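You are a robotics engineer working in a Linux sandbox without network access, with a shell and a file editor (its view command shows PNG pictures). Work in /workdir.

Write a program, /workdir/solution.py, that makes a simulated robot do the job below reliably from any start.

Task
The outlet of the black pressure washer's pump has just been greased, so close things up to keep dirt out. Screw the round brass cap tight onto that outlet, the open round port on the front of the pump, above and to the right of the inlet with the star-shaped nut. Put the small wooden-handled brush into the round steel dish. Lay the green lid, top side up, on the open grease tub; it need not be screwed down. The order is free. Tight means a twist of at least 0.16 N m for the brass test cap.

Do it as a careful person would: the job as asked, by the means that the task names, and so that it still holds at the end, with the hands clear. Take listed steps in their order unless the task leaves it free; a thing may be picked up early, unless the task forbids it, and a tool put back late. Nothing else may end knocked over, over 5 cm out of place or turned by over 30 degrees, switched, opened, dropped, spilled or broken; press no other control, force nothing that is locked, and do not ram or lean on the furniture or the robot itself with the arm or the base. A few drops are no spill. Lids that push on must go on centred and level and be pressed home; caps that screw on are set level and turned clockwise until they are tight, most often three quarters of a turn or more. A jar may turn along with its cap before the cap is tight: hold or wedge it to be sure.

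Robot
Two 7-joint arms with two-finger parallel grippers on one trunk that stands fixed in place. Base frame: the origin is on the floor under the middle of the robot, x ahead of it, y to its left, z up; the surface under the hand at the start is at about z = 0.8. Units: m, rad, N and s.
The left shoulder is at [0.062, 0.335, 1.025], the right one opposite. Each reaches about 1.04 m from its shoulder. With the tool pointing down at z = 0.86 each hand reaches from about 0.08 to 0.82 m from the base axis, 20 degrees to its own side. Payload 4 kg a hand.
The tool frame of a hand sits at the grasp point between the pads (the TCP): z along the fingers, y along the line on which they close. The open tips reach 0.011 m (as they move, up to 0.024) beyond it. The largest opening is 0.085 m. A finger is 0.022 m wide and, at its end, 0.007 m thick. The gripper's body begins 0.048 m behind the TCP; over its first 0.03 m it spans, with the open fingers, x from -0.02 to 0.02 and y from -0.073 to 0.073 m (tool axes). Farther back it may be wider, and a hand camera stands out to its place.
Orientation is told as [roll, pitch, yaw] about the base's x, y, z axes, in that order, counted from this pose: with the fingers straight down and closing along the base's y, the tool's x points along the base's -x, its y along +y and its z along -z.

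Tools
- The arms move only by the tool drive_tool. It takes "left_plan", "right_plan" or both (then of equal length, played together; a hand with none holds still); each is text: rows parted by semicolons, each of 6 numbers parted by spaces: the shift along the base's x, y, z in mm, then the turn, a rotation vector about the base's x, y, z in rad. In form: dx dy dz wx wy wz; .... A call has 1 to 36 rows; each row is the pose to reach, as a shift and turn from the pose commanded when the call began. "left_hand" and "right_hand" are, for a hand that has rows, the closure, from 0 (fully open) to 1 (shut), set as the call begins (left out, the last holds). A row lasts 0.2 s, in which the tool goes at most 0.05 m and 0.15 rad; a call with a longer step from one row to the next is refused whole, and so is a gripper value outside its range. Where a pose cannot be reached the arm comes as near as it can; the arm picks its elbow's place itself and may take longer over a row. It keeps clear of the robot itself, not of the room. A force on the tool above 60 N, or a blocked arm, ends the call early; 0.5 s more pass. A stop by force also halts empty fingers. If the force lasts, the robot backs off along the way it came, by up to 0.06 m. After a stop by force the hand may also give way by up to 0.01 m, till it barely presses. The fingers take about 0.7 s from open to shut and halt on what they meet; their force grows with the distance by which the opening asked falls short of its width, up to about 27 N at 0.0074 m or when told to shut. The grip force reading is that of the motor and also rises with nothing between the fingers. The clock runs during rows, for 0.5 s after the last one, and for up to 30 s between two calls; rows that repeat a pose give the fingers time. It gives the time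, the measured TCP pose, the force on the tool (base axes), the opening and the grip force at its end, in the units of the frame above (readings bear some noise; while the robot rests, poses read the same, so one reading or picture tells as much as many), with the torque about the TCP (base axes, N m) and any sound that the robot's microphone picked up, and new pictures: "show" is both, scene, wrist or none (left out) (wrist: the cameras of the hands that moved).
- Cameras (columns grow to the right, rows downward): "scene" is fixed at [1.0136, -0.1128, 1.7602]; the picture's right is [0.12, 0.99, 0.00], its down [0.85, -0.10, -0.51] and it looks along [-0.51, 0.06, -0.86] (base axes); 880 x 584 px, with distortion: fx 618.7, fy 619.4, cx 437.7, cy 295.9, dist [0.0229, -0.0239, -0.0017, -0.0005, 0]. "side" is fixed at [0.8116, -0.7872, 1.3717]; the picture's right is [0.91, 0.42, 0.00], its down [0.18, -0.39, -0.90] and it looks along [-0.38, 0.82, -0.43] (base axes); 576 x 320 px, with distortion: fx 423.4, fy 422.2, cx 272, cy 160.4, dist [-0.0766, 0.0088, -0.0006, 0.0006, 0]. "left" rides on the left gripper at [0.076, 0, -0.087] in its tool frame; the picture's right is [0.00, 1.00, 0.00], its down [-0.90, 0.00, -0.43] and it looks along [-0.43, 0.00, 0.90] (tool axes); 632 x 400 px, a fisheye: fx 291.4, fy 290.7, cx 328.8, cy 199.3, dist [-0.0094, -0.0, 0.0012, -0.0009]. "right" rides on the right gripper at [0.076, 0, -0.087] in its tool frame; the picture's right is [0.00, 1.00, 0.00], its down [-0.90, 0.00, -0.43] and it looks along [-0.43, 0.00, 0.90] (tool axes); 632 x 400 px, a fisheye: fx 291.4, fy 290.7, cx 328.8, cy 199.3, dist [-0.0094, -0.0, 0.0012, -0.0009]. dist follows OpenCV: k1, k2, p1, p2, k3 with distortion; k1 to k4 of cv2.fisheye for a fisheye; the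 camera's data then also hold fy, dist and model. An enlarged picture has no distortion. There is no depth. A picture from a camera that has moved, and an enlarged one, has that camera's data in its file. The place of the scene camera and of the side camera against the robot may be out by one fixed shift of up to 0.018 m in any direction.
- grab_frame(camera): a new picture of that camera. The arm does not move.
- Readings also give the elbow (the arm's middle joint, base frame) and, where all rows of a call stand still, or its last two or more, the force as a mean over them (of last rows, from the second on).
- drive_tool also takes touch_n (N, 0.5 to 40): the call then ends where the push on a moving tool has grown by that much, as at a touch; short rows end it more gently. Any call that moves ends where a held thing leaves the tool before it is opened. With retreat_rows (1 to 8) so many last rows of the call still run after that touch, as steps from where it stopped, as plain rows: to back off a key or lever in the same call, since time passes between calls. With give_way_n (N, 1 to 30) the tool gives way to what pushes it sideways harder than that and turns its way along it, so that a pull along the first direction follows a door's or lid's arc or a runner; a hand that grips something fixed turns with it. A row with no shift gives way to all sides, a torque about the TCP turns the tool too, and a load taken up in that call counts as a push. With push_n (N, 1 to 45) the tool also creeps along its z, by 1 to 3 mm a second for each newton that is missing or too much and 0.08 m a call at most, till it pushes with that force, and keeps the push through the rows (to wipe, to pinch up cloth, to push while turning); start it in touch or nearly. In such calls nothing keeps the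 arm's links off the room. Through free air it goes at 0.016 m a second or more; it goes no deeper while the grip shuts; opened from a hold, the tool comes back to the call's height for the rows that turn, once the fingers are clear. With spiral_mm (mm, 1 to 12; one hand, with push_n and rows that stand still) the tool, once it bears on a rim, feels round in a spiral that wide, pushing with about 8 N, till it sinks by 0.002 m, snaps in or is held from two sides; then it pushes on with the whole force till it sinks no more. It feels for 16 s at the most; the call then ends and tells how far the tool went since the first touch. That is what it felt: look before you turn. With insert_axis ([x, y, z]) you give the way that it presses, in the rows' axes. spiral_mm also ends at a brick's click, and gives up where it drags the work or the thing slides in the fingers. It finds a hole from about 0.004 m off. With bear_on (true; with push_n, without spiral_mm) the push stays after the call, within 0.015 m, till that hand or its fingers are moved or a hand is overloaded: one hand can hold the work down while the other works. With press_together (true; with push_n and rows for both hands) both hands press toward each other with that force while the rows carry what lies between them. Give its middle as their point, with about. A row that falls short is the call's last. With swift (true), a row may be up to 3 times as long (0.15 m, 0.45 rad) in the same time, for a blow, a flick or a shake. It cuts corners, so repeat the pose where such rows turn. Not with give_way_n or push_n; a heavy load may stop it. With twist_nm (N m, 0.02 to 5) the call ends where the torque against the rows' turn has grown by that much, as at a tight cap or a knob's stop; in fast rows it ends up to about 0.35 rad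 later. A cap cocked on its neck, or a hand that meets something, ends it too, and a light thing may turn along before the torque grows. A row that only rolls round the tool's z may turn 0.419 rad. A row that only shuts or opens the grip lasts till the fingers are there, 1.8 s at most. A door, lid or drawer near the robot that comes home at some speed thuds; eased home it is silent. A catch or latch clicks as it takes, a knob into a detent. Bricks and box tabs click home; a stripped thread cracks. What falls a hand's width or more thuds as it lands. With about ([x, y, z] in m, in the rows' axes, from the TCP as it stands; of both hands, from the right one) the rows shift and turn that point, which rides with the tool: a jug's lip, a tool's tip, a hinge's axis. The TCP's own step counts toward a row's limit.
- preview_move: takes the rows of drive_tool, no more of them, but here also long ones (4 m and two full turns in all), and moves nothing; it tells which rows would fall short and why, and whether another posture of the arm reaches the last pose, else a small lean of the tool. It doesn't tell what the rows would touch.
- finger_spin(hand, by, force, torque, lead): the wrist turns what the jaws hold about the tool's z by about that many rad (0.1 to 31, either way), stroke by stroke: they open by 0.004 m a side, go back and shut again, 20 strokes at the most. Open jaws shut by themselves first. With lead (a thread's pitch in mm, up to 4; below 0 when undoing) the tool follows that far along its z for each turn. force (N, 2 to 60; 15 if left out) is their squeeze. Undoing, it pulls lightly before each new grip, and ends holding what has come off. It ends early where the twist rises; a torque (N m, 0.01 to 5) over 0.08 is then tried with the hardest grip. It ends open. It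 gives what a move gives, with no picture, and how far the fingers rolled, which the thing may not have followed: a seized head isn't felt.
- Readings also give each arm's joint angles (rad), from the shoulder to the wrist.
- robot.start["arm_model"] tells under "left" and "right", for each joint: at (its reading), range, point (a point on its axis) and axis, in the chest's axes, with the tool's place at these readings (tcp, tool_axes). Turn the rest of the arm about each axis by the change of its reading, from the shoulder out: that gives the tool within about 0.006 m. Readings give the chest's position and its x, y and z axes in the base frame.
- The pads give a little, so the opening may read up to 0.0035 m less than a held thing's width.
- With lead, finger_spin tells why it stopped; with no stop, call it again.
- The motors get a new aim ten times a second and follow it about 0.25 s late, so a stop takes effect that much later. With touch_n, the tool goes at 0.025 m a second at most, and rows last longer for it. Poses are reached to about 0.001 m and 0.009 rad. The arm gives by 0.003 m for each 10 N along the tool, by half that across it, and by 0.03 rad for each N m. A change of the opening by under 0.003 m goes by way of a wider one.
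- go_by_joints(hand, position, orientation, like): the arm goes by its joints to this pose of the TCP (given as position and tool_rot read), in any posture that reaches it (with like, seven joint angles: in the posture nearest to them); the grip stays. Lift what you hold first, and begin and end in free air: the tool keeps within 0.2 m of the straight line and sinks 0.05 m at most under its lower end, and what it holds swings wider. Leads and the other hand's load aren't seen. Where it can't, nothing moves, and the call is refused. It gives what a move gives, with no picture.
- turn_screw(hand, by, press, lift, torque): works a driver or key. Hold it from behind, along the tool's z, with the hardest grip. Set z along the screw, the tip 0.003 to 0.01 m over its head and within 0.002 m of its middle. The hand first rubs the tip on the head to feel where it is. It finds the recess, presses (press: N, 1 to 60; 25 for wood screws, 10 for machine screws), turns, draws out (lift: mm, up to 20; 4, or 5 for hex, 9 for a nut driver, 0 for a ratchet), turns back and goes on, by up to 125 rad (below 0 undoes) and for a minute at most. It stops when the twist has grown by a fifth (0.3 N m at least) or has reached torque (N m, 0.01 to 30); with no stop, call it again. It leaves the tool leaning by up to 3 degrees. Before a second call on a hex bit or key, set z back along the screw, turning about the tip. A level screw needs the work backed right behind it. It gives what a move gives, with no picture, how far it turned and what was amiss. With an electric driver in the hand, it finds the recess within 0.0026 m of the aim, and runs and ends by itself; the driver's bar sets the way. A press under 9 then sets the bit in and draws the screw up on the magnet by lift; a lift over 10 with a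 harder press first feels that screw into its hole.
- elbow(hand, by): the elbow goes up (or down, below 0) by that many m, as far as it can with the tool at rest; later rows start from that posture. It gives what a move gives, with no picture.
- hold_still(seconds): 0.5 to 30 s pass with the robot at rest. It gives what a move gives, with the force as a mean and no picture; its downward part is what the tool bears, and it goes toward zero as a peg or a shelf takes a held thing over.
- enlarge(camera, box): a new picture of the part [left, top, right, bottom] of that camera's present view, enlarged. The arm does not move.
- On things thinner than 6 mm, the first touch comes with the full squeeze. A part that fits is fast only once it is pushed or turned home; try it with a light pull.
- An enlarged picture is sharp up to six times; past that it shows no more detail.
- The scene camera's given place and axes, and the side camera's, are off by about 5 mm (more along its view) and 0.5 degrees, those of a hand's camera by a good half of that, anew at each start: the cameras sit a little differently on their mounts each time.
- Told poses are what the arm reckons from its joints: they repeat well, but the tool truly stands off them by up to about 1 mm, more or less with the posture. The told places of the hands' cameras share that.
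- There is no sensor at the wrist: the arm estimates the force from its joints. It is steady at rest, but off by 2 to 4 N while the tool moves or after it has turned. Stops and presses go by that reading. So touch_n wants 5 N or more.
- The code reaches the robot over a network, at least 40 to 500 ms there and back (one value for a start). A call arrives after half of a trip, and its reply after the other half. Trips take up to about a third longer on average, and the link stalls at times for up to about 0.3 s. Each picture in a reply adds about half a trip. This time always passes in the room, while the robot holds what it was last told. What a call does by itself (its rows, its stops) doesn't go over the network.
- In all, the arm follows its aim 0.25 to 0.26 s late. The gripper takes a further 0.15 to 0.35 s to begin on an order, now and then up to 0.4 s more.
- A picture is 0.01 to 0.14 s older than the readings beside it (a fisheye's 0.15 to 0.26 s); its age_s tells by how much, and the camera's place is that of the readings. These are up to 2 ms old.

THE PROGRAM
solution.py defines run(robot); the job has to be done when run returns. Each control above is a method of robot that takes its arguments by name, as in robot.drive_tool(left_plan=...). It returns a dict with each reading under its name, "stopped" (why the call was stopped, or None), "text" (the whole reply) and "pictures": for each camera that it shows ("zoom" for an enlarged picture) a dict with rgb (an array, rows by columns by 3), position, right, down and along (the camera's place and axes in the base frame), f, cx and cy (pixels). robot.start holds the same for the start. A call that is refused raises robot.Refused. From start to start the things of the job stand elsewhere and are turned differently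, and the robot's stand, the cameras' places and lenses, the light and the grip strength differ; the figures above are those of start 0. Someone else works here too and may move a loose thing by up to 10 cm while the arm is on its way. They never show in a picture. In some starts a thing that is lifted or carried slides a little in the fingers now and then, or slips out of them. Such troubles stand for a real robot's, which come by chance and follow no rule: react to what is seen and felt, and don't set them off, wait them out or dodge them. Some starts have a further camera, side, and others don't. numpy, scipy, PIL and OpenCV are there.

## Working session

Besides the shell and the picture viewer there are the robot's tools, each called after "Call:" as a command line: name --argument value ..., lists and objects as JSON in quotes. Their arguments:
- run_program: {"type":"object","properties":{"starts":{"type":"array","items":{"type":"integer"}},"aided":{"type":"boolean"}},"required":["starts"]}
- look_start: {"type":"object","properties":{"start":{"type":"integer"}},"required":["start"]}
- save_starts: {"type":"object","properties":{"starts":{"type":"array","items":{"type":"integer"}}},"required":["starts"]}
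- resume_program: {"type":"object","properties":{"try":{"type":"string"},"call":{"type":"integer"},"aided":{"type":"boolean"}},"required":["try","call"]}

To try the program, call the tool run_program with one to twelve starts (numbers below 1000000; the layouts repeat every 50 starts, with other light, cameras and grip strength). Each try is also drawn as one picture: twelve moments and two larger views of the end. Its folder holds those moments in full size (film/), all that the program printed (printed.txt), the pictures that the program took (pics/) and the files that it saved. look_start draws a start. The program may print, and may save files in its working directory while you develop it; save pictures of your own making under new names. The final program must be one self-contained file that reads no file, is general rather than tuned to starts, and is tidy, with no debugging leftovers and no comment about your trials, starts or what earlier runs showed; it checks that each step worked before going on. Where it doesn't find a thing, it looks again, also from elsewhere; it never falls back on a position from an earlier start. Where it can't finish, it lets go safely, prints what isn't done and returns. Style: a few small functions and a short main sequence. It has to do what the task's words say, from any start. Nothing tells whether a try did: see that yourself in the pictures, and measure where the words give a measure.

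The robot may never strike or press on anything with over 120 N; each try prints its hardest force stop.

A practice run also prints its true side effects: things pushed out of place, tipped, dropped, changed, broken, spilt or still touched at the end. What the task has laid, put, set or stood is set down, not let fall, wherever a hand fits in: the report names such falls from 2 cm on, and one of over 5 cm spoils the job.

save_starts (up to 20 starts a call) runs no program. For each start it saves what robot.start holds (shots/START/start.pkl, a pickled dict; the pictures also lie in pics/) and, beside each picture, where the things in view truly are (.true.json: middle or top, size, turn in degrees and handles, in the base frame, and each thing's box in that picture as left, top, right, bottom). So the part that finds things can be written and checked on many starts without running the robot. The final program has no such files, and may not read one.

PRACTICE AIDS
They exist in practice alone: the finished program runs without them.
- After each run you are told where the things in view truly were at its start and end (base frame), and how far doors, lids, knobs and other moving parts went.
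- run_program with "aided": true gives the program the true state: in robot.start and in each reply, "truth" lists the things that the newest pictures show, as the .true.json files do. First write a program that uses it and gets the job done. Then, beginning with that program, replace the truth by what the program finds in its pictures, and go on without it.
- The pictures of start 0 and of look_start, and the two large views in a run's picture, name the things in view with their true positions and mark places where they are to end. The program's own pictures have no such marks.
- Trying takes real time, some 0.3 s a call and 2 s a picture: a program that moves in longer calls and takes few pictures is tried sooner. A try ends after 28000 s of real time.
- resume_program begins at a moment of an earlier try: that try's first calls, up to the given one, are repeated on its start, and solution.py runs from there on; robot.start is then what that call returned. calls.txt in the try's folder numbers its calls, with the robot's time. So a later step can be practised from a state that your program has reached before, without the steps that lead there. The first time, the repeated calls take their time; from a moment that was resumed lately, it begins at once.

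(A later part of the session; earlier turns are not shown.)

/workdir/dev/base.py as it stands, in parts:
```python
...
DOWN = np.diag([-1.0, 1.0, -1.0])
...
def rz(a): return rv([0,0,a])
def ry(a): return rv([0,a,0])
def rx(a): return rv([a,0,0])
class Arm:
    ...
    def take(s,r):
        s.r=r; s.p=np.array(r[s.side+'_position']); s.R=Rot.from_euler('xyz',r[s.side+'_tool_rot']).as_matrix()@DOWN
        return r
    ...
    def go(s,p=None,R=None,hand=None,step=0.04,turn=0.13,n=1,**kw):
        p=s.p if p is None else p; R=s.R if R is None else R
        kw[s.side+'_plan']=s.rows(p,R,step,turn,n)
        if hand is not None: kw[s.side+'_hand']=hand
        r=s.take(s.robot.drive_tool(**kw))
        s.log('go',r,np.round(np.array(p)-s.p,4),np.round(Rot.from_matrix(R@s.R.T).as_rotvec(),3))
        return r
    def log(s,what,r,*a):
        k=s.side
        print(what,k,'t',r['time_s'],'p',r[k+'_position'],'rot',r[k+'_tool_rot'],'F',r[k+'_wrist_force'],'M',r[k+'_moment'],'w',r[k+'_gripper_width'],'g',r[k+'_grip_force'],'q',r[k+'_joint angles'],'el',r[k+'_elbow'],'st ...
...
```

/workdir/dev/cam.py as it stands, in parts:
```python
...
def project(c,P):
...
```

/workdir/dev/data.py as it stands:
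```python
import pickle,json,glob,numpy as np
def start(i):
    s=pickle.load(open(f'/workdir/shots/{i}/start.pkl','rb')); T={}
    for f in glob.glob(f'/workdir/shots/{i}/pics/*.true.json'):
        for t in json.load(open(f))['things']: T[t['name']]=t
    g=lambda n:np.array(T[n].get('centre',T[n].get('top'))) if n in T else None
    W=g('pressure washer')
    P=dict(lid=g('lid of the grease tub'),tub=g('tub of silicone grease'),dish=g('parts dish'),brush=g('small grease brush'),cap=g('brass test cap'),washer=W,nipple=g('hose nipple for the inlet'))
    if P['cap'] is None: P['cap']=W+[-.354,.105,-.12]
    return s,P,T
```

```bash
cd /workdir; cat dev/e7.py; cat dev/ba1.py; cat dev/zs.py dev/sheet.py; cat shots/0/pics/*right*.true.json | head -c 5000
```

```text
def brief(r):
    print('    '+' | '.join(l for l in r['text'].split('\n') if not l.startswith(('left_','chest','right_elbow','right_joint a','right_tool','time','right_pos','right_wrist','right_moment','right_grip'))))
def run(robot):
    A=Arm(robot,'right'); L=Arm(robot,'left')
    def shot(A,name,P,h=100):
        r=robot.grab_frame(camera=A.side); c=r['pictures'][A.side]; u,v=project(c,P)
        print('   truth',tr(r,name))
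        robot.enlarge(camera=A.side,box=[int(max(0,u-h)),int(max(0,v-h)),int(min(632,u+h)),int(min(400,v+h))])
    # finger tip reach
    for h in ():
        L.go([0.35,0.12,0.84],DOWN,hand=h,n=5); r=L.go([0.35,0.12,0.80],DOWN,step=0.002,touch_n=6); print('   TIP',L.r['left_gripper_width'],L.p[2]-0.8,L.r['left_wrist_force'])
    L.go([0.35,0.12,0.87],DOWN,hand=0,n=5)
    lid=np.array([0.397,0.284,0.818]); tub=np.array([0.614,0.209,0.84]); N='lid of the grease tub'
    L.go(lid+[0,0,.05]); L.go(lid,step=0.01); L.go(lid,DOWN); L.go(lid,DOWN,hand=1,n=3); shot(L,N,L.p,130)
    L.go(lid+[0,0,.08]); L.go(tub+[0,0,.05],DOWN); shot(L,N,L.p,130)
    for dx,dy in((0,0),(0.0015,0),(0.003,0),(0,-0.002),(0,0)):
        L.go(tub+[dx,dy,.024],DOWN); L.go(tub+[dx,dy,.024],DOWN); r=L.go(tub+[dx,dy,0.0],DOWN,step=0.001,touch_n=6); shot(L,N,L.p,130)
        if (dx,dy)!=(0,0): L.go(L.p+[0,0,.01])
    L.go(hand=0,n=5); L.go(L.p+[0,0,0.08]); shot(L,N,tub,80)
    L.go([0.3,0.35,1.1])
    N='small grease brush'
    B=np.array([0.536,-0.135,0.8255]); R=rz(np.radians(82-180))@DOWN
    print(R)
    A.go(B+[0,0,.08],R,hand=0.6); A.go(B,R,step=0.01); A.go(B,R); A.go(B,R,hand=1,n=4); shot(A,N,A.p,160)
    A.go(B+[0,0,.08],R); shot(A,N,A.p,160)
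    D=np.array([0.353,-0.213,0.814]); u=np.array([np.cos(np.radians(82)),np.sin(np.radians(82)),0]); t=np.radians(13)
    R2=rv(np.cross([0,0,1],u)*t)@R
    c=D+u*0.061-0.07*(u*np.cos(t)-np.array([0,0,np.sin(t)]))+[0,0,0.005]
    p=c-R2[:,2]*0.0215
    A.go(p+[0,0,.05],R2); A.go(p+[0,0,.015],R2); shot(A,N,A.p,160)
    A.go(p+[0,0,-0.01],R2,step=0.001,touch_n=5); print('   planned',p,c); shot(A,N,A.p,160)
    A.go(hand=0.6,n=5); A.go(A.p+[0,0,.1]); shot(A,N,D,140); robot.grab_frame(camera='side'); robot.enlarge(camera='side',box=[130,190,250,290])
import sys,glob; sys.path.insert(0,'dev')
from cam import *
from scipy import ndimage as ni, optimize as op
from scipy.spatial.transform import Rotation as Rot
fs=sorted(glob.glob('runs/004_start0/pics/*zoom.png'))[:9]
res=0.0001
O=np.array([0.704,-0.001,0.967]); U=np.array([0,-1,0.]); V=np.array([0,0,-1.])
th=np.linspace(0,2*np.pi,180,endpoint=False); cs,sn=np.cos(th),np.sin(th)
obs=[]
for f in fs:
    c=load(f[:-4]); im=rectify(c,O,U,V,0.02,res)
    g=cv2.GaussianBlur(np.log(im.astype(np.float32).mean(2)+10),(0,0),1.2)
    gy,gx=np.gradient(g)
    def rad(x,y,r): 
        co=[y+r*sn,x+r*cs]
        return ni.map_coordinates(gx,co,order=1)*cs+ni.map_coordinates(gy,co,order=1)*sn
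    def sc(p): return -sum(np.tanh(np.abs(rad(p[0],p[1],r*p[2]))/0.02).mean() for r in (86,110))
    best=min(((sc((x,y,s)),x,y,s) for x in range(170,240,2) for y in range(170,245,2) for s in (0.98,1,1.02)))
    r=op.minimize(sc,best[1:],method='Nelder-Mead',options=dict(initial_simplex=np.array(best[1:])+np.r_[np.zeros((1,3)),np.diag([1,1,.01])]))
    x,y,s=r.x
    prof=np.array([np.tanh(np.abs(rad(x,y,q))/0.02).mean() for q in np.arange(60,130,.5)])
    pk=[(60+i*.5,round(prof[i],2)) for i in range(1,len(prof)-1) if prof[i]>prof[i-1] and prof[i]>prof[i+1] and prof[i]>0.45]
    print(f[-12:],np.round(r.x,3),round(r.fun,2),[(a,float(b)) for a,b in pk])
    P=O+U*(x-200)*res+V*(y-200)*res
    obs.append((c,(P-c['position'])@axes(c).T,s))
def resid(p):
    out=[]
    for c,q,s in obs:
        m=Rot.from_rotvec(p[6:9]).apply((p[:3]-c['position'])@axes(c).T-p[3:6])
        out+=list((m[:2]/m[2]-q[:2]/q[2])*q[2]/0.0002)
    return np.r_[out,p[3:6]/0.003,p[6:9]/0.005]
r=op.least_squares(resid,np.r_[O,np.zeros(6)],x_scale=1e-3)
print(np.round(r.x,5)); print(np.round(r.fun*0.2,2)); print(np.sqrt(np.diag(np.linalg.inv(r.jac.T@r.jac))).round(5))
import cv2,numpy as np,glob,sys
fs=sorted(glob.glob(sys.argv[1]+'/pics/*zoom.png')); sel=eval('fs['+sys.argv[2]+']') if len(sys.argv)>2 else fs
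ims=[cv2.resize(cv2.imread(f),(380,380)) for f in sel]
for i,f in zip(ims,sel): cv2.putText(i,f[-12:-9],(5,20),0,.6,(0,0,255),2)
while len(ims)%4: ims.append(ims[0]*0)
cv2.imwrite('/workdir/view/a.png',np.vstack([np.hstack(ims[k:k+4]) for k in range(0,len(ims),4)]))
import pickle,sys,cv2,numpy as np
cam=sys.argv[1]; out=sys.argv[2]; ids=[int(a) for a in sys.argv[3:]]
ims=[]
for i in ids:
    s=pickle.load(open(f'shots/{i}/start.pkl','rb'))
    if cam not in s['pictures']: continue
    im=s['pictures'][cam]['rgb'][:,:,::-1].copy()
    im=cv2.resize(im,(800,530))
    cv2.putText(im,str(i),(10,30),0,1,(0,0,255),2)
    ims.append(im)
while len(ims)%2: ims.append(ims[0]*0)
cv2.imwrite(out,np.vstack([np.hstack(ims[k:k+2]) for k in range(0,len(ims),2)]))
{"time_s": 0.0, "things": [{"name": "small grease brush", "centre": [0.536, -0.135, 0.804], "size": [0.14, 0.009, 0.009], "yaw": 82.0, "tilt": 23, "foot_top_z": [0.798, 0.811], "box": [313, 215, 384, 227]}, {"name": "parts dish", "top": [0.353, -0.213, 0.814], "size": [0.094, 0.094], "yaw": 177.0}, {"name": "pressure washer", "centre": [0.774, -0.125, 0.929], "size": [0.403, 0.258, 0.17], "yaw": -90.0, "tilt": 90, "foot_top_z": [0.8, 1.057], "box": [248, 274, 462, 390]}, {"name": "lid of the grease tub", "centre": [0.397, 0.284, 0.805], "size": [0.072, 0.071, 0.011], "yaw": 148.0, "tilt": 0, "foot_top_z": [0.8, 0.811], "box": [529, 140, 558, 176]}, {"name": "tub of silicone grease", "centre": [0.614, 0.209, 0.82], "size": [0.066, 0.066, 0.04], "yaw": 137.0, "tilt": 0, "foot_top_z": [0.8, 0.84], "box": [482, 234, 515, 269]}, {"name": "steel parts dish", "centre": [0.353, -0.213, 0.821], "size": [0.15, 0.146, 0.042], "yaw": 177.0, "tilt": 0, "foot_top_z": [0.8, 0.842], "box": [255, 82, 352, 176]}, {"name": "brass test cap", "centre":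 [0.42, -0.02, 0.809], "size": [0.03, 0.03, 0.019], "yaw": -90.0, "tilt": 0, "foot_top_z": [0.8, 0.819], "box": [406, 155, 425, 174]}, {"name": "hose nipple for the inlet", "centre": [0.535, 0.23, 0.821], "size": [0.032, 0.032, 0.042], "yaw": -90.0, "tilt": 0, "foot_top_z": [0.8, 0.842], "box": [506, 210, 523, 229]}, {"name": "washer switch", "centre": [0.684, -0.222, 0.929], "handles": [[0.678, -0.222, 0.929]], "moves": "turns", "axis": [1.0, 0.0, 0.0], "pivot": [0.691, -0.222, 0.929], "now": 0.0, "shut_open": [0.0, 90.0], "box": [294, 314, 313, 332]}]}
```

View /workdir/start0/pics/000_scene.png

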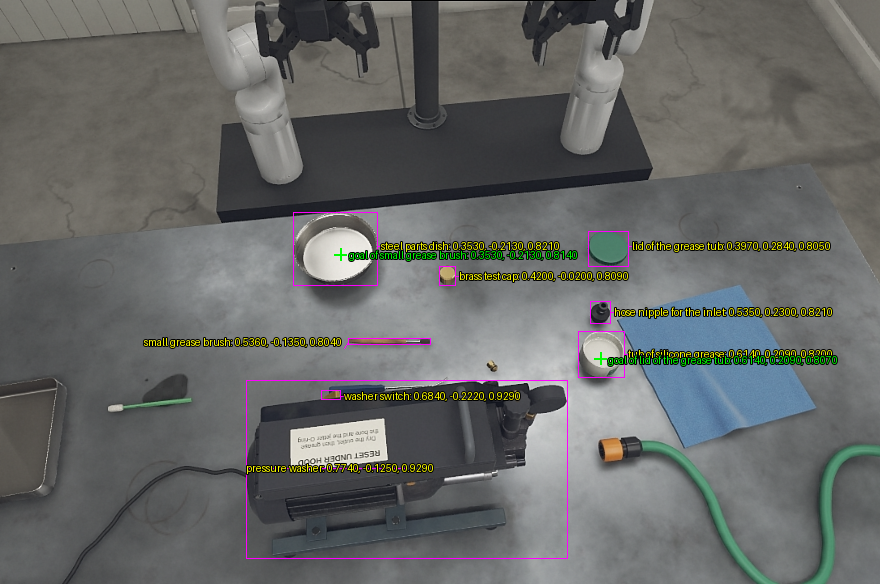

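View /workdir/start0/pics/000_right.png

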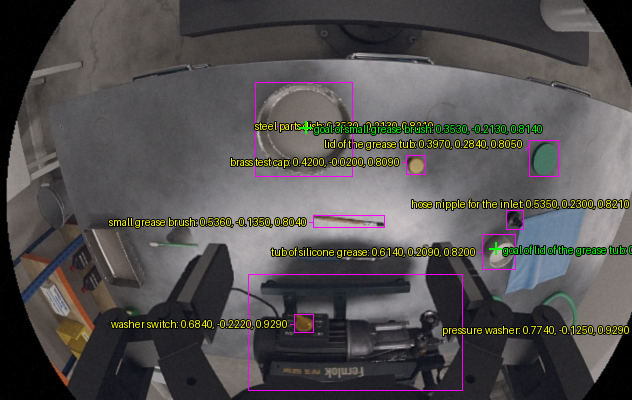

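```bash
cd /workdir; python3 - <<'E'
import sys; sys.path.insert(0,'dev')
from data import *
for i in range(40):
    s,P,T=start(i)
    b=T.get('small grease brush')
    print(i,'W',P['washer'][:2],'cap',np.round(P['cap'][:2],3),'brush',P['brush'][:2],b['yaw'],'lid',P['lid'][:2],'tub',P['tub'][:2],'dish',P['dish'][:2],list(s['pictures']),np.round(s['left_position'],2),np.round(s['right_position'],2), s['chest position'])
E
cat dev/e5.py dev/e6.py | head -120
```

```text
0 W [ 0.774 -0.125] cap [ 0.42 -0.02] brush [ 0.536 -0.135] 82.0 lid [0.397 0.284] tub [0.614 0.209] dish [ 0.353 -0.213] ['scene', 'right', 'left', 'side'] [0.34 0.16 1.2 ] [ 0.33 -0.17  1.2 ] [0.0, -0.0001, 1.0248]
1 W [ 0.774 -0.225] cap [ 0.42 -0.12] brush [ 0.536 -0.235] 82.0 lid [0.313 0.177] tub [0.449 0.244] dish [ 0.467 -0.459] ['scene', 'right', 'left', 'side'] [0.36 0.09 1.2 ] [ 0.28 -0.25  1.25] [-0.0, 0.0001, 1.025]
2 W [ 0.774 -0.125] cap [ 0.42 -0.02] brush [ 0.536 -0.135] 82.0 lid [0.428 0.29 ] tub [0.64  0.164] dish [ 0.4   -0.397] ['scene', 'right', 'left', 'side'] [0.36 0.12 1.2 ] [ 0.32 -0.2   1.2 ] [-0.0001, -0.0, 1.0249]
3 W [ 0.824 -0.125] cap [ 0.47 -0.02] brush [ 0.586 -0.135] 82.0 lid [0.444 0.291] tub [0.513 0.072] dish [ 0.459 -0.19 ] ['scene', 'right', 'left', 'side'] [0.36 0.12 1.2 ] [ 0.35 -0.14  1.2 ] [0.0001, 0.0, 1.0248]
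4 W [ 0.774 -0.175] cap [ 0.42 -0.07] brush [ 0.536 -0.185] 82.0 lid [0.454 0.281] tub [0.623 0.124] dish [ 0.421 -0.453] ['scene', 'right', 'left', 'side'] [0.37 0.06 1.2 ] [ 0.31 -0.22  1.24] [-0.0001, -0.0001, 1.0248]
5 W [ 0.824 -0.175] cap [ 0.47 -0.07] brush [ 0.586 -0.185] 82.0 lid [0.344 0.298] tub [0.585 0.093] dish [ 0.399 -0.361] ['scene', 'right', 'left', 'side'] [0.37 0.08 1.23] [ 0.31 -0.21  1.2 ] [-0.0, -0.0001, 1.0249]
6 W [ 0.774 -0.175] cap [ 0.42 -0.07] brush [ 0.536 -0.185] 82.0 lid [0.503 0.037] tub [0.354 0.195] dish [ 0.32  -0.309] ['scene', 'right', 'left', 'side'] [0.37 0.08 1.2 ] [ 0.35 -0.3   1.2 ] [0.0, 0.0, 1.0247]
7 W [ 0.874 -0.175] cap [ 0.52 -0.07] brush [ 0.636 -0.185] 82.0 lid [0.546 0.238] tub [0.382 0.073] dish [ 0.452 -0.316] ['scene', 'right', 'left', 'side'] [0.37 0.06 1.2 ] [ 0.36 -0.28  1.2 ] [0.0, 0.0001, 1.0249]
8 W [ 0.824 -0.224] cap [ 0.47 -0.12] brush [ 0.586 -0.235] 82.0 lid [0.374 0.261] tub [ 0.365 -0.207] dish [ 0.365 -0.366] ['scene', 'right', 'left', 'side'] [0.46 0.   1.2 ] [ 0.34 -0.31  1.2 ] [-0.0001, 0.0, 1.0249]
9 W [ 0.874 -0.225] cap [ 0.52 -0.12] brush [ 0.636 -0.235] 82.0 lid [0.465 0.239] tub [0.39 0.11] dish [ 0.506 -0.286] ['scene', 'right', 'left', 'side'] [0.36 0.1  1.24] [ 0.33 -0.18  1.2 ] [0.0001, -0.0, 1.0249]
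10 W [ 0.824 -0.175] cap [ 0.47 -0.07] brush [ 0.586 -0.185] 82.0 lid [0.333 0.284] tub [ 0.375 -0.089] dish [ 0.411 -0.313] ['scene', 'right', 'left', 'side'] [0.37 0.05 1.2 ] [ 0.31 -0.21  1.23] [0.0002, 0.0001, 1.0249]
11 W [ 0.874 -0.225] cap [ 0.52 -0.12] brush [ 0.636 -0.235] 82.0 lid [ 0.601 -0.036] tub [0.525 0.239] dish [ 0.474 -0.477] ['scene', 'right', 'left', 'side'] [0.46 0.05 1.2 ] [ 0.29 -0.24  1.25] [0.0, 0.0, 1.0248]
12 W [ 0.824 -0.175] cap [ 0.47 -0.07] brush [ 0.586 -0.185] 82.0 lid [0.495 0.119] tub [ 0.394 -0.037] dish [ 0.475 -0.308] ['scene', 'right', 'left', 'side'] [0.37 0.08 1.2 ] [ 0.36 -0.29  1.2 ] [-0.0001, 0.0001, 1.0247]
13 W [ 0.824 -0.125] cap [ 0.47 -0.02] brush [ 0.586 -0.135] 82.0 lid [0.343 0.436] tub [ 0.503 -0.09 ] dish [ 0.5   -0.293] ['scene', 'right', 'left', 'side'] [0.35 0.13 1.2 ] [ 0.34 -0.15  1.2 ] [0.0001, 0.0, 1.025]
14 W [ 0.824 -0.125] cap [ 0.47 -0.02] brush [ 0.586 -0.135] 82.0 lid [0.435 0.344] tub [0.482 0.188] dish [ 0.445 -0.351] ['scene', 'right', 'left', 'side'] [0.36 0.12 1.2 ] [ 0.32 -0.2   1.2 ] [-0.0001, -0.0, 1.0248]
15 W [ 0.824 -0.125] cap [ 0.47 -0.02] brush [ 0.586 -0.135] 82.0 lid [0.432 0.445] tub [0.335 0.175] dish [ 0.42  -0.173] ['scene', 'right', 'left', 'side'] [0.35 0.15 1.2 ] [ 0.34 -0.15  1.2 ] [-0.0, -0.0001, 1.0247]
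16 W [ 0.824 -0.125] cap [ 0.47 -0.02] brush [ 0.586 -0.135] 82.0 lid [0.338 0.231] tub [ 0.355 -0.086] dish [ 0.389 -0.382] ['scene', 'right', 'left', 'side'] [0.37 0.09 1.2 ] [ 0.31 -0.21  1.26] [-0.0001, -0.0, 1.025]
17 W [ 0.774 -0.224] cap [ 0.42 -0.12] brush [ 0.536 -0.235] 82.0 lid [0.395 0.19 ] tub [0.444 0.042] dish [ 0.384 -0.365] ['scene', 'right', 'left', 'side'] [0.46 0.04 1.2 ] [ 0.35 -0.3   1.2 ] [0.0001, 0.0, 1.0247]
18 W [ 0.874 -0.174] cap [ 0.52  -0.069] brush [ 0.636 -0.185] 82.0 lid [0.495 0.344] tub [0.501 0.035] dish [ 0.457 -0.386] ['scene', 'right', 'left', 'side'] [0.37 0.08 1.23] [ 0.38 -0.27  1.2 ] [0.0001, -0.0, 1.0248]
19 W [ 0.824 -0.175] cap [ 0.47 -0.07] brush [ 0.586 -0.185] 82.0 lid [0.465 0.37 ] tub [0.487 0.058] dish [ 0.403 -0.296] ['scene', 'right', 'left', 'side'] [0.37 0.08 1.2 ] [ 0.31 -0.21  1.23] [0.0001, 0.0, 1.0248]
20 W [ 0.774 -0.225] cap [ 0.42 -0.12] brush [ 0.536 -0.235] 82.0 lid [0.418 0.273] tub [0.295 0.119] dish [ 0.298 -0.232] ['scene', 'right', 'left', 'side'] [0.37 0.05 1.2 ] [ 0.37 -0.27  1.2 ] [0.0, -0.0, 1.0247]
21 W [ 0.824 -0.175] cap [ 0.47 -0.07] brush [ 0.586 -0.185] 82.0 lid [0.462 0.306] tub [ 0.35  -0.043] dish [ 0.511 -0.374] ['scene', 'right', 'left', 'side'] [0.37 0.07 1.24] [ 0.36 -0.29  1.2 ] [0.0, -0.0001, 1.0247]
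22 W [ 0.774 -0.225] cap [ 0.42 -0.12] brush [ 0.536 -0.235] 82.0 lid [0.415 0.109] tub [ 0.506 -0.004] dish [ 0.385 -0.508] ['scene', 'right', 'left', 'side'] [0.37 0.05 1.23] [ 0.36 -0.29  1.2 ] [0.0, 0.0001, 1.025]
23 W [ 0.824 -0.125] cap [ 0.47 -0.02] brush [ 0.586 -0.135] 82.0 lid [0.49  0.374] tub [0.339 0.275] dish [ 0.386 -0.173] ['scene', 'right', 'left', 'side'] [0.36 0.12 1.2 ] [ 0.34 -0.16  1.2 ] [-0.0002, -0.0001, 1.0248]
24 W [ 0.874 -0.225] cap [ 0.52 -0.12] brush [ 0.636 -0.235] 82.0 lid [0.4   0.146] tub [ 0.493 -0.032] dish [ 0.494 -0.513] ['scene', 'right', 'left', 'side'] [0.46 0.01 1.2 ] [ 0.29 -0.24  1.25] [-0.0, -0.0, 1.0248]
25 W [ 0.824 -0.125] cap [ 0.47 -0.02] brush [ 0.586 -0.135] 82.0 lid [0.39  0.442] tub [0.375 0.047] dish [ 0.413 -0.295] ['scene', 'right', 'left', 'side'] [0.34 0.15 1.2 ] [ 0.32 -0.2   1.2 ] [-0.0, -0.0001, 1.0249]
26 W [ 0.824 -0.174] cap [ 0.47 -0.07] brush [ 0.586 -0.185] 82.0 lid [0.394 0.174] tub [0.534 0.081] dish [ 0.404 -0.26 ] ['scene', 'right', 'left', 'side'] [0.36 0.11 1.2 ] [ 0.37 -0.28  1.2 ] [-0.0, 0.0001, 1.0249]
27 W [ 0.824 -0.125] cap [ 0.47 -0.02] brush [ 0.586 -0.135] 82.0 lid [0.447 0.374] tub [0.491 0.151] dish [ 0.421 -0.288] ['scene', 'right', 'left', 'side'] [0.35 0.13 1.2 ] [ 0.35 -0.15  1.2 ] [-0.0002, 0.0001, 1.0249]
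28 W [ 0.874 -0.175] cap [ 0.52 -0.07] brush [ 0.636 -0.185] 82.0 lid [0.383 0.225] tub [0.466 0.052] dish [ 0.547 -0.458] ['scene', 'right', 'left', 'side'] [0.37 0.07 1.2 ] [ 0.31 -0.22  1.26] [-0.0002, -0.0001, 1.0248]
29 W [ 0.824 -0.175] cap [ 0.47 -0.07] brush [ 0.586 -0.185] 82.0 lid [0.422 0.053] tub [0.585 0.084] dish [ 0.461 -0.314] ['scene', 'right', 'left', 'side'] [0.37 0.05 1.2 ] [ 0.29 -0.24  1.25] [0.0001, -0.0002, 1.0247]
30 W [ 0.824 -0.175] cap [ 0.47 -0.07] brush [ 0.586 -0.185] 82.0 lid [0.354 0.399] tub [0.426 0.142] dish [ 0.508 -0.357] ['scene', 'right', 'left', 'side'] [0.35 0.14 1.2 ] [ 0.34 -0.17  1.2 ] [0.0001, 0.0002, 1.0247]
31 W [ 0.874 -0.175] cap [ 0.52 -0.07] brush [ 0.636 -0.185] 82.0 lid [0.444 0.405] tub [0.568 0.214] dish [ 0.484 -0.2  ] ['scene', 'right', 'left', 'side'] [0.36 0.11 1.22] [ 0.35 -0.14  1.2 ] [-0.0, 0.0, 1.0248]
32 W [ 0.874 -0.225] cap [ 0.52 -0.12] brush [ 0.636 -0.235] 82.0 lid [0.664 0.015] tub [ 0.473 -0.004] dish [ 0.573 -0.404] ['scene', 'right', 'left', 'side'] [0.46 0.02 1.2 ] [ 0.34 -0.31  1.2 ] [-0.0, 0.0001, 1.0249]
33 W [ 0.824 -0.124] cap [ 0.47 -0.02] brush [ 0.586 -0.135] 82.0 lid [0.453 0.134] tub [0.676 0.105] dish [ 0.404 -0.388] ['scene', 'right', 'left', 'side'] [0.36 0.12 1.2 ] [ 0.32 -0.2   1.2 ] [0.0, 0.0001, 1.0248]
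34 W [ 0.774 -0.175] cap [ 0.42 -0.07] brush [ 0.536 -0.185] 82.0 lid [0.409 0.009] tub [ 0.28  -0.072] dish [ 0.296 -0.438] ['scene', 'right', 'left', 'side'] [0.37 0.05 1.24] [ 0.3  -0.23  1.25] [-0.0, -0.0002, 1.0249]
35 W [ 0.774 -0.175] cap [ 0.42 -0.07] brush [ 0.536 -0.185] 82.0 lid [0.295 0.374] tub [0.323 0.089] dish [ 0.421 -0.188] ['scene', 'right', 'left', 'side'] [0.37 0.08 1.2 ] [ 0.33 -0.17  1.2 ] [-0.0, -0.0001, 1.0247]
36 W [ 0.874 -0.175] cap [ 0.52 -0.07] brush [ 0.636 -0.185] 82.0 lid [0.475 0.307] tub [0.436 0.057] dish [ 0.418 -0.455] ['scene', 'right', 'left', 'side'] [0.36 0.09 1.2 ] [ 0.33 -0.18  1.2 ] [-0.0, 0.0, 1.0247]
37 W [ 0.824 -0.225] cap [ 0.47 -0.12] brush [ 0.586 -0.235] 82.0 lid [0.392 0.335] tub [0.678 0.056] dish [ 0.447 -0.462] ['scene', 'right', 'left', 'side'] [0.36 0.1  1.2 ] [ 0.32 -0.2   1.2 ] [-0.0, 0.0001, 1.0248]
38 W [ 0.824 -0.125] cap [ 0.47 -0.02] brush [ 0.586 -0.135] 82.0 lid [0.335 0.189] tub [ 0.348 -0.025] dish [ 0.363 -0.28 ] ['scene', 'right', 'left', 'side'] [0.36 0.1  1.2 ] [ 0.32 -0.2   1.2 ] [0.0, 0.0001, 1.0248]
39 W [ 0.824 -0.225] cap [ 0.47 -0.12] brush [ 0.586 -0.235] 82.0 lid [0.46  0.385] tub [ 0.53  -0.036] dish [ 0.482 -0.482] ['scene', 'right', 'left', 'side'] [0.37 0.08 1.2 ] [ 0.29 -0.24  1.27] [0.0001, 0.0001, 1.0249]
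def run(robot):
    A=Arm(robot,'right'); A.log=lambda *a:None
    def mom(n=10):
        m=[A.take(robot.hold_still(seconds=0.5))['right_moment'] for _ in range(n)]
        return np.mean(m,0).round(3),np.std(m,0).round(3)
    def shot():
        c=robot.grab_frame(camera='right')['pictures']['right']; u,v=project(c,A.p+0.012*A.R[:,2])
        robot.enlarge(camera='right',box=[int(u-55),int(v-55),int(u+55),int(v+55)])
    p=A.p.copy(); R=A.R.copy()
    print('open',mom())
    r=A.go(p,R,hand=1,n=5); print('shut',mom()); shot()
    for a in list(np.arange(0.08,1.0,0.08))+[0.88,0.8,0.72,0.64,0.56,0.48,0.4,0.32,0.24,0.16,0.08,0,-0.08,-0.16,-0.24,-0.32,-0.4,-0.6,-0.8,-0.7,-0.6,-0.5]:
        r=A.go(p,rx(a)@R); m=mom(); print('   roll',Rot.from_matrix(A.R@R.T).as_rotvec().round(3),m,A.r['right_gripper_width'],[l for l in r['text'].split('\n') if 'sound' in l or 'heard' in l])
        if abs(a-0.48)<.01 or abs(a-0.96)<.01 or abs(a+0.4)<.01: shot()
def brief(r):
    print('    '+' | '.join(l for l in r['text'].split('\n') if not l.startswith(('left_','chest','right_elbow','right_joint a','right_tool','time','right_pos','right_wrist','right_moment','right_grip'))))
def run(robot):
    A=Arm(robot,'right')
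    def shot():
        c=robot.grab_frame(camera='right')['pictures']['right']; u,v=project(c,A.p+0.012*A.R[:,2])
        robot.enlarge(camera='right',box=[int(u-55),int(v-55),int(u+55),int(v+55)])
    H=ry(-np.pi/2)@DOWN
    p=A.p.copy()
    A.go(p,rx(1.2)@H); shot()
    for tq in (0.3,0.45,0.6,0.8,1.2):
        r=A.take(robot.finger_spin(hand='right',by=3,force=30,torque=tq,lead=1.5)); A.log('spin %s'%tq,r); brief(r)
        A.go(p,rx(1.2)@H); shot()
    for tq in (0.2,0.3,0.45,0.6,0.8):
        A.go(p,rx(1.2)@H,hand=1,n=5)
        r=A.go(p,rx(2.2)@H,turn=0.03,twist_nm=tq); brief(r); print('   turned',Rot.from_matrix(A.R@H.T).as_rotvec())
        A.go(p,None,hand=0.5,n=5); A.go(p,rx(1.2)@H); shot()
    for k in range(8):
        A.go(p,rx(1.2)@H,hand=1,n=5)
        r=A.go(p,rx(1.2-0.1*(1+(k<0)))@H,turn=0.03)
        A.go(p,None,hand=0.5,n=5); A.go(p,rx(1.2)@H); shot()
```

```bash
cd /workdir; cut -c1-100 runs/010_start0/printed.txt | grep -v truth | head -5; grep '^go' runs/010_start0/printed.txt | sed -E 's/rot .* F /F /; s/M .*stop/stop/' | cut -c1-200; head -c 2500 runs/010_start0/calls.txt
```

```text
go left t 2.6 p [0.3493, 0.1198, 0.8699] rot [0.0, 0.001, 0.0] F [0.7, 0.2, -0.2] M [0.0, 0.18, -0.0
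go left t 4.5 p [0.3977, 0.2848, 0.8681] rot [-0.004, 0.0, -0.002] F [0.9, -0.4, 1.5] M [0.03, 0.1, 
go left t 6.5 p [0.3965, 0.2837, 0.8174] rot [0.0, 0.002, 0.0] F [0.6, 0.4, 1.0] M [0.05, 0.27, 0.03
go left t 7.5 p [0.3977, 0.2835, 0.819] rot [0.0, 0.0, 0.0] F [1.0, 0.4, 1.6] M [-0.03, 0.27, 0.02] 
go left t 9.3 p [0.3969, 0.2837, 0.8179] rot [0.0, 0.002, 0.0] F [0.0, 0.1, -0.1] M [0.0, 0.09, 0.06
go left t 2.6 p [0.3493, 0.1198, 0.8699] F [0.7, 0.2, -0.2] stop None [0.0007 0.0002 0.0001] [ 0.    -0.001  0.   ]
go left t 4.5 p [0.3977, 0.2848, 0.8681] F [0.9, -0.4, 1.5] stop None [-0.0007 -0.0008 -0.0001] [0.004 0.001 0.002]
go left t 6.5 p [0.3965, 0.2837, 0.8174] F [0.6, 0.4, 1.0] stop None [0.0005 0.0003 0.0006] [-0.004 -0.002 -0.002]
go left t 7.5 p [0.3977, 0.2835, 0.819] F [1.0, 0.4, 1.6] stop None [-0.0007  0.0005 -0.001 ] [0. 0. 0.]
go left t 9.3 p [0.3969, 0.2837, 0.8179] F [0.0, 0.1, -0.1] stop None [0.0001 0.0003 0.0001] [ 0.    -0.002  0.   ]
go left t 11.8 p [0.3969, 0.2847, 0.8977] F [1.7, 0.5, 2.0] stop None [ 0.0001 -0.0007  0.0003] [0.    0.002 0.002]
go left t 13.8 p [0.6141, 0.2091, 0.8899] F [1.2, -0.5, 0.8] stop None [-0.0001 -0.0001  0.0001] [-0.002 -0.003  0.   ]
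go left t 15.9 p [0.6136, 0.2087, 0.8645] F [1.9, 0.9, 2.6] stop None [ 0.0004  0.0003 -0.0005] [0.    0.003 0.   ]
go left t 16.9 p [0.6145, 0.209, 0.8631] F [-0.6, -0.2, 1.8] stop None [-0.0005  0.      0.0009] [0.    0.002 0.   ]
go left t 21.4 p [0.6143, 0.2093, 0.8509] F [0.7, 1.2, -0.1] stopped in row 19 (left hand): the force on the tool changed by as much as was asked; the commanded pose now lies on the row's line, as far
go left t 23.5 p [0.6151, 0.2083, 0.8637] F [1.5, 0.1, -2.2] stop None [0.0004 0.0007 0.0003] [ 0.    -0.002  0.   ]
go left t 24.5 p [0.6155, 0.2097, 0.8645] F [0.6, 1.4, -1.2] stop None [-0.     -0.0007 -0.0005] [0. 0. 0.]
go left t 29.0 p [0.615, 0.2093, 0.8507] F [-0.3, 0.1, 0.5] stopped in row 18 (left hand): the force on the tool changed by as much as was asked; the commanded pose now lies on the row's line, as far 
go left t 31.0 p [0.6154, 0.2089, 0.8608] F [0.5, -1.9, -2.4] stop None [-0.0004  0.0004 -0.0001] [0.    0.002 0.   ]
go left t 32.0 p [0.6169, 0.2088, 0.864] F [0.2, -0.2, -2.2] stop None [0.0001 0.0002 0.    ] [ 0.    -0.002  0.   ]
go left t 33.1 p [0.617, 0.209, 0.8638] F [-0.1, -0.3, -2.3] stop None [0.     0.     0.0002] [ 0.    -0.002  0.   ]
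go left t 37.7 p [0.6172, 0.2092, 0.8509] F [0.4, 0.7, 1.0] stopped in row 19 (left hand): the force on the tool changed by as much as was asked; the commanded pose now lies on the row's line, as far 
go left t 39.8 p [0.6167, 0.2095, 0.8607] F [-0.3, -1.7, -2.4] stop None [ 0.0005 -0.0003  0.0002] [0. 0. 0.]
go left t 40.8 p [0.6143, 0.2059, 0.8639] F [0.9, 0.1, 0.1] stop None [-0.0003  0.0011  0.0001] [-0.007  0.     0.   ]
go left t 41.8 p [0.6137, 0.2078, 0.8643] F [2.5, -0.4, -0.5] stop None [ 0.0003 -0.0008 -0.0003] [0.004 0.    0.   ]
go left t 46.0 p [0.6143, 0.2079, 0.8508] F [-3.9, -0.2, 1.4] stopped in row 17 (left hand): the force on the tool changed by as much as was asked; the commanded pose now lies on the row's line, as fa
go left t 48.1 p [0.6144, 0.2073, 0.8609] F [-2.3, 1.2, -1.9] stop None [-0.0001  0.0006 -0.0001] [0. 0. 0.]
go left t 49.1 p [0.6139, 0.2091, 0.8644] F [-1.9, -0.2, 0.1] stop None [ 0.0001 -0.0001 -0.0004] [0.004 0.    0.   ]
go left t 50.2 p [0.614, 0.2089, 0.8639] F [-2.2, -0.1, -0.2] stop None [0.     0.0001 0.0001] [-0.005  0.002 -0.   ]
go left t 54.6 p [0.614, 0.2087, 0.851] F [2.5, 0.9, -0.3] stopped in row 18 (left hand): the force on the tool changed by as much as was asked; the commanded pose now lies on the row's line, as far a
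go left t 57.9 p [0.614, 0.2087, 0.851] F [1.4, 1.3, -0.7] stop None [0. 0. 0.] [0. 0. 0.]
go left t 59.1 p [0.6139, 0.2091, 0.9309] F [0.2, 2.2, -1.6] stop None [ 0.0001 -0.0004  0.0001] [0.002 0.002 0.   ]
go left t 65.2 p [0.2995, 0.3505, 1.1001] F [0.4, 2.4, -0.5] stop None [ 0.0005 -0.0005 -0.0001] [0.001 0.003 0.   ]
go right t 68.8 p [0.5361, -0.1355, 0.9053] F [3.3, 1.7, -1.2] stop None [-0.0001  0.0005  0.0002] [ 0.004 -0.006  0.002]
go right t 71.2 p [0.5355, -0.1344, 0.8254] F [3.7, 2.1, -2.1] stop None [ 0.0005 -0.0006  0.0001] [-0.004  0.005 -0.001]
go right t 72.3 p [0.5359, -0.1353, 0.8255] F [4.3, 1.5, -2.4] stop None [0.0001 0.0003 0.    ] [-0.004  0.005 -0.001]
go right t 73.9 p [0.5362, -0.1351, 0.8258] F [3.4, 2.4, -0.9] stop None [-0.0002  0.0001 -0.0003] [ 0.002 -0.005 -0.001]
go right t 76.9 p [0.5361, -0.1347, 0.9047] F [3.0, 3.2, -1.5] stop None [-0.0001 -0.0003  0.0008] [0.    0.001 0.007]
go right t 80.0 p [0.3527, -0.2155, 0.9057] F [4.7, 3.1, -1.7] stop None [-0.      0.0002 -0.    ] [ 0.003 -0.    -0.003]
go right t 81.8 p [0.3535, -0.2151, 0.8714] F [4.6, 1.9, -2.6] stop None [-0.0008 -0.0002 -0.0007] [ 0.002 -0.    -0.001]
go right t 87.8 p [0.3523, -0.2146, 0.8534] F [-1.0, -0.3, 1.3] stopped in row 21 (right hand): the force on the tool changed by as much as was asked; the commanded pose now lies on the row's line, as
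go right t 91.0 p [0.3524, -0.2145, 0.8534] F [-1.4, -0.4, 1.0] stop None [-0.0001 -0.0001  0.    ] [ 0.    -0.    -0.002]
go right t 92.5 p [0.352, -0.2156, 0.9532] F [-0.9, -0.7, -0.6] stop None [0.0004 0.0011 0.0002] [-0.004  0.003  0.001]
1 2.6 s drive_tool
2 4.5 s drive_tool
3 6.5 s drive_tool
4 7.5 s drive_tool
5 9.3 s drive_tool
6 9.7 s grab_frame
7 10.2 s enlarge
8 11.8 s drive_tool
9 13.8 s drive_tool
10 14.2 s grab_frame
11 14.7 s enlarge
12 15.9 s drive_tool
13 16.9 s drive_tool
14 21.4 s drive_tool
15 21.8 s grab_frame
16 22.3 s enlarge
17 23.5 s drive_tool
18 24.5 s drive_tool
19 29.0 s drive_tool
20 29.3 s grab_frame
21 29.8 s enlarge
22 31.0 s drive_tool
23 32.0 s drive_tool
24 33.1 s drive_tool
25 37.7 s drive_tool
26 38.0 s grab_frame
27 38.5 s enlarge
28 39.8 s drive_tool
29 40.8 s drive_tool
30 41.8 s drive_tool
31 46.0 s drive_tool
32 46.4 s grab_frame
33 46.9 s enlarge
34 48.1 s drive_tool
35 49.1 s drive_tool
36 50.2 s drive_tool
37 54.6 s drive_tool
38 54.9 s grab_frame
39 55.4 s enlarge
40 57.9 s drive_tool
41 59.1 s drive_tool
42 59.4 s grab_frame
43 59.9 s enlarge
44 65.2 s drive_tool
45 68.8 s drive_tool
46 71.2 s drive_tool
47 72.3 s drive_tool
48 73.9 s drive_tool
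49 74.3 s grab_frame
50 74.8 s enlarge
51 76.9 s drive_tool
52 77.3 s grab_frame
53 77.8 s enlarge
54 80.0 s drive_tool
55 81.8 s drive_tool
56 82.1 s grab_frame
57 82.6 s enlarge
58 87.8 s drive_tool
59 88.1 s grab_frame
60 88.6 s enlarge
61 91.0 s drive_tool
62 92.5 s drive_tool
63 92.8 s grab_frame
64 93.3 s enlarge
65 93.8 s grab_frame
66 94.3 s enlarge
```

```bash
cd /workdir; cat > dev/spy.py <<'E'

# ---------------------------------------------------------------- dev only
import pickle
NAMES={'lid of the grease tub':'lid','tub of silicone grease':'tub','steel parts dish':'dish','small grease brush':'brush','brass test cap':'cap','pressure washer':'washer'}
class Spy:
    def __init__(s,robot):
        s._r=robot; s.start=robot.start; s.Refused=robot.Refused; s.log=[]; s.T={}; s.tag=''; s.n=0; s._note('start',{},robot.start)
    def _note(s,name,kw,r):
        t={NAMES[x['name']]:x for x in r.get('truth',[]) if x['name'] in NAMES}
        s.T.update(t)
        s.log.append(dict(n=s.n,call=name,tag=s.tag,kw={k:v for k,v in kw.items() if 'plan' not in k},truth=t,pics=list(r.get('pictures') or {}),**{k:v for k,v in r.items() if k not in('pictures','truth','arm_model')}))
        s.n+=1
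    def __getattr__(s,name):
        f=getattr(s._r,name)
        def g(**kw):
            r=f(**kw); s._note(name,kw,r); return r
        return g
    def save(s): pickle.dump(s.log,open('log.pkl','wb'))
    def at(s,name): return np.array(s.T[name]['centre'])
_run=run
def run(robot):
    global SPY
    SPY=Spy(robot)
    try: _run(SPY)
    finally: SPY.save()
E
cat > dev/e8.py <<'E'
def run(robot):
    A=Arm(robot,'right'); L=Arm(robot,'left'); A.log=L.log=lambda *a:None
    S=robot
    def yawR(a): return rz(a)@DOWN
    def look(arm,tag,P,half,full=True):
        S.tag=tag
        c=robot.grab_frame(camera=arm.side)['pictures'][arm.side]
        if half:
            u,v=project(c,P); h=c['f']*half/np.linalg.norm(P-c['position'])
            robot.enlarge(camera=arm.side,box=[int(max(0,u-h)),int(max(0,v-h)),int(min(632,u+h)),int(min(400,v+h))])
        S.tag=''
    def az(arm,p): return np.arctan2(p[1]-(0.335 if arm is L else -0.335),p[0]-0.062)
    def hover(arm,name,z,yaw,hand,half,up):
        for k in range(4):
            p=S.at(name); arm.go([p[0],p[1],z],yawR(yaw(p)),hand=hand); look(arm,name+'-hover',p+[0,0,up],half)
            q=S.at(name)
            if np.linalg.norm(q-p)<0.004: return q
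            print('MOVED',name,p,q,S.log[-1]['time_s'])
    def pick(arm,name,z,yaw,hand,half,up,zh=0.9):
        for k in range(3):
            p=hover(arm,name,zh,yaw,hand,half,up)
            r=arm.go([p[0],p[1],z],step=0.005,touch_n=8)
            look(arm,name+'-down',p+[0,0,up],half)
            if np.linalg.norm(S.at(name)-p)>0.004 or r['stopped']:
                print('MOVED late',name,p,S.at(name),r['stopped']); arm.go(arm.p+[0,0,0.08]); continue
            arm.go(hand=1,n=4); look(arm,name+'-shut',p+[0,0,up],half)
            return arm.R.T@(S.at(name)-arm.p)
    def held(arm,name,tag,rel,half,up):
        look(arm,name+'-'+tag,arm.p+arm.R@(rel-[0,0,up]),half)
        now=arm.R.T@(S.at(name)-arm.p); w=arm.r[arm.side+'_gripper_width']
        if np.linalg.norm(now-rel)>0.0015: print('SLID',name,tag,np.round(now-rel,4),w,S.T[name]['centre'],S.T[name]['tilt'])
        return now if np.linalg.norm(now-rel)<0.02 else None
    A.go([0.33,-0.38,1.2],yawR(-0.5)); S.tag='park'; L.go([0.33,0.3,1.2],yawR(0.5),show='both'); look(A,'park',None,0)
    # lid
    for k in range(2):
        ly=lambda p:az(L,p)+0.6
        hover(L,'lid',0.9,lambda p:az(L,p)+2.0,0,0.05,0.005)
        rel=pick(L,'lid',0.818,ly,0,0.05,0.005)
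        if rel is None: continue
        L.go(L.p+[0,0,0.08]); rel=held(L,'lid','lift',rel,0.05,0.005)
        if rel is None: continue
        for j in range(3):
            t=S.at('tub'); R=yawR(ly(t)); L.go(np.r_[t[:2],0.9]-0.03*R[:,0],R); look(L,'tub-hover',t+[0,0,.02],0.05)
            if np.linalg.norm(S.at('tub')-t)<0.004: break
            print('MOVED tub',t,S.at('tub'))
        rel=held(L,'lid','over',rel,0.05,0.005)
        if rel is None: continue
        p=np.r_[t[:2],0.839]-R@rel
        L.go(p+[0,0,0.02],R); rel=held(L,'lid','above',rel,0.05,0.005)
        L.go(p-[0,0,0.01],R,step=0.001,touch_n=6); look(L,'lid-set',t+[0,0,.02],0.05)
        L.go(hand=0,n=5); L.go(L.p+[0,0,0.07]); look(L,'lid-done',t+[0,0,.024],0.05)
        print('lid',np.round(S.at('lid')-S.at('tub'),4)); break
    L.go([0.33,0.35,1.2],yawR(0.5),hand=0)
    # brush
    for k in range(2):
        def by(p):
            a=np.radians(S.T['brush']['yaw']); hi=az(A,p)-0.1
            return hi-(hi-a)%np.pi
        rel=pick(A,'brush',0.8255,by,0.6,0.085,0)
        if rel is None: continue
        A.go(A.p+[0,0,0.08]); rel=held(A,'brush','lift',rel,0.085,0)
        if rel is None: continue
        R=A.R.copy()
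        for j in range(3):
            t=S.at('dish'); A.go(np.r_[t[:2],0.92],R); look(A,'dish-hover',t+[0,0,.02],0.095)
            if np.linalg.norm(S.at('dish')-t)<0.004: break
            print('MOVED dish',t,S.at('dish'))
        rel=held(A,'brush','over',rel,0.085,0)
        if rel is None: continue
        R=R@ry(-np.radians(8)); p=np.r_[t[:2],0.83]-R@rel
        A.go(p+[0,0,0.025],R); A.go(p-[0,0,0.015],R,step=0.001,touch_n=5); look(A,'brush-set',t,0.095); z=S.at('brush')[2]
        A.go(hand=0.6,n=5); A.go(A.p+[0,0,0.07]); look(A,'brush-done',t,0.095)
        print('brush',z,np.round(S.at('brush')-S.at('dish'),4),S.T['brush']['foot_top_z']); break
    # outlet
    O=S.at('washer')+[-.074,.1235,.036]; H=ry(-np.pi/2)@DOWN
    A.go([0.45,-0.15,1.05],ry(-0.9)@yawR(-0.3),hand=0); look(A,'pump',None,0)
    A.go([0.45,0.0,1.05],ry(-0.9)@yawR(-0.3)); look(A,'pump',None,0)
    for roll in (0,0.8,1.57):
        A.go(O-[0.05,0,0],rx(roll)@H,hand=0); look(A,'outlet',O,0.022)
    A.go([O[0]-0.2,O[1],1.0],ry(-0.7)@yawR(-0.8))
    for k in range(2):
        hover(A,'cap',0.88,lambda p:az(A,p)-2.0,0.4,0.025,0.01)
        rel=pick(A,'cap',0.827,lambda p:az(A,p)-0.5,0.4,0.025,0.01,0.88)
        if rel is None: continue
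        A.go(A.p+[0,0,0.09]); rel=held(A,'cap','lift',rel,0.025,0.01)
        if rel is None: continue
        R=rx(0.8)@H
        A.go([O[0]-0.15,O[1],O[2]],ry(-1.0)@yawR(-0.8)); rel=held(A,'cap','mid',rel,0.025,0.01)
        if rel is None: continue
        A.go(O-[0.06,0,0],R); look(A,'outlet-cap',O,0.022); rel=held(A,'cap','near',rel,0.025,0.01)
        if rel is None: A.go([O[0]-0.2,O[1],1.0],ry(-0.7)@yawR(-0.8)); continue
        A.go(O-[0.016,0,0]-R@rel,R); rel=held(A,'cap','close',rel,0.025,0.01)
        r=A.go(n=5,push_n=10,spiral_mm=4); print(r['stopped'][:60],np.round(S.at('cap')-O,4)); look(A,'cap-set',O,0.025)
        r=A.take(robot.finger_spin(hand='right',by=30,force=15,torque=0.25,lead=1.5)); print(r['stopped'],[l for l in r['text'].split('\n') if 'rolled' in l]); 
        A.go(A.p-[0.04,0,0]); look(A,'cap-done',O,0.025); print('cap',np.round(S.at('cap')-O,4),A.r['time_s']); break
E
cat dev/base.py dev/cam.py dev/e8.py dev/spy.py > solution.py
```

```text
(no output)
```

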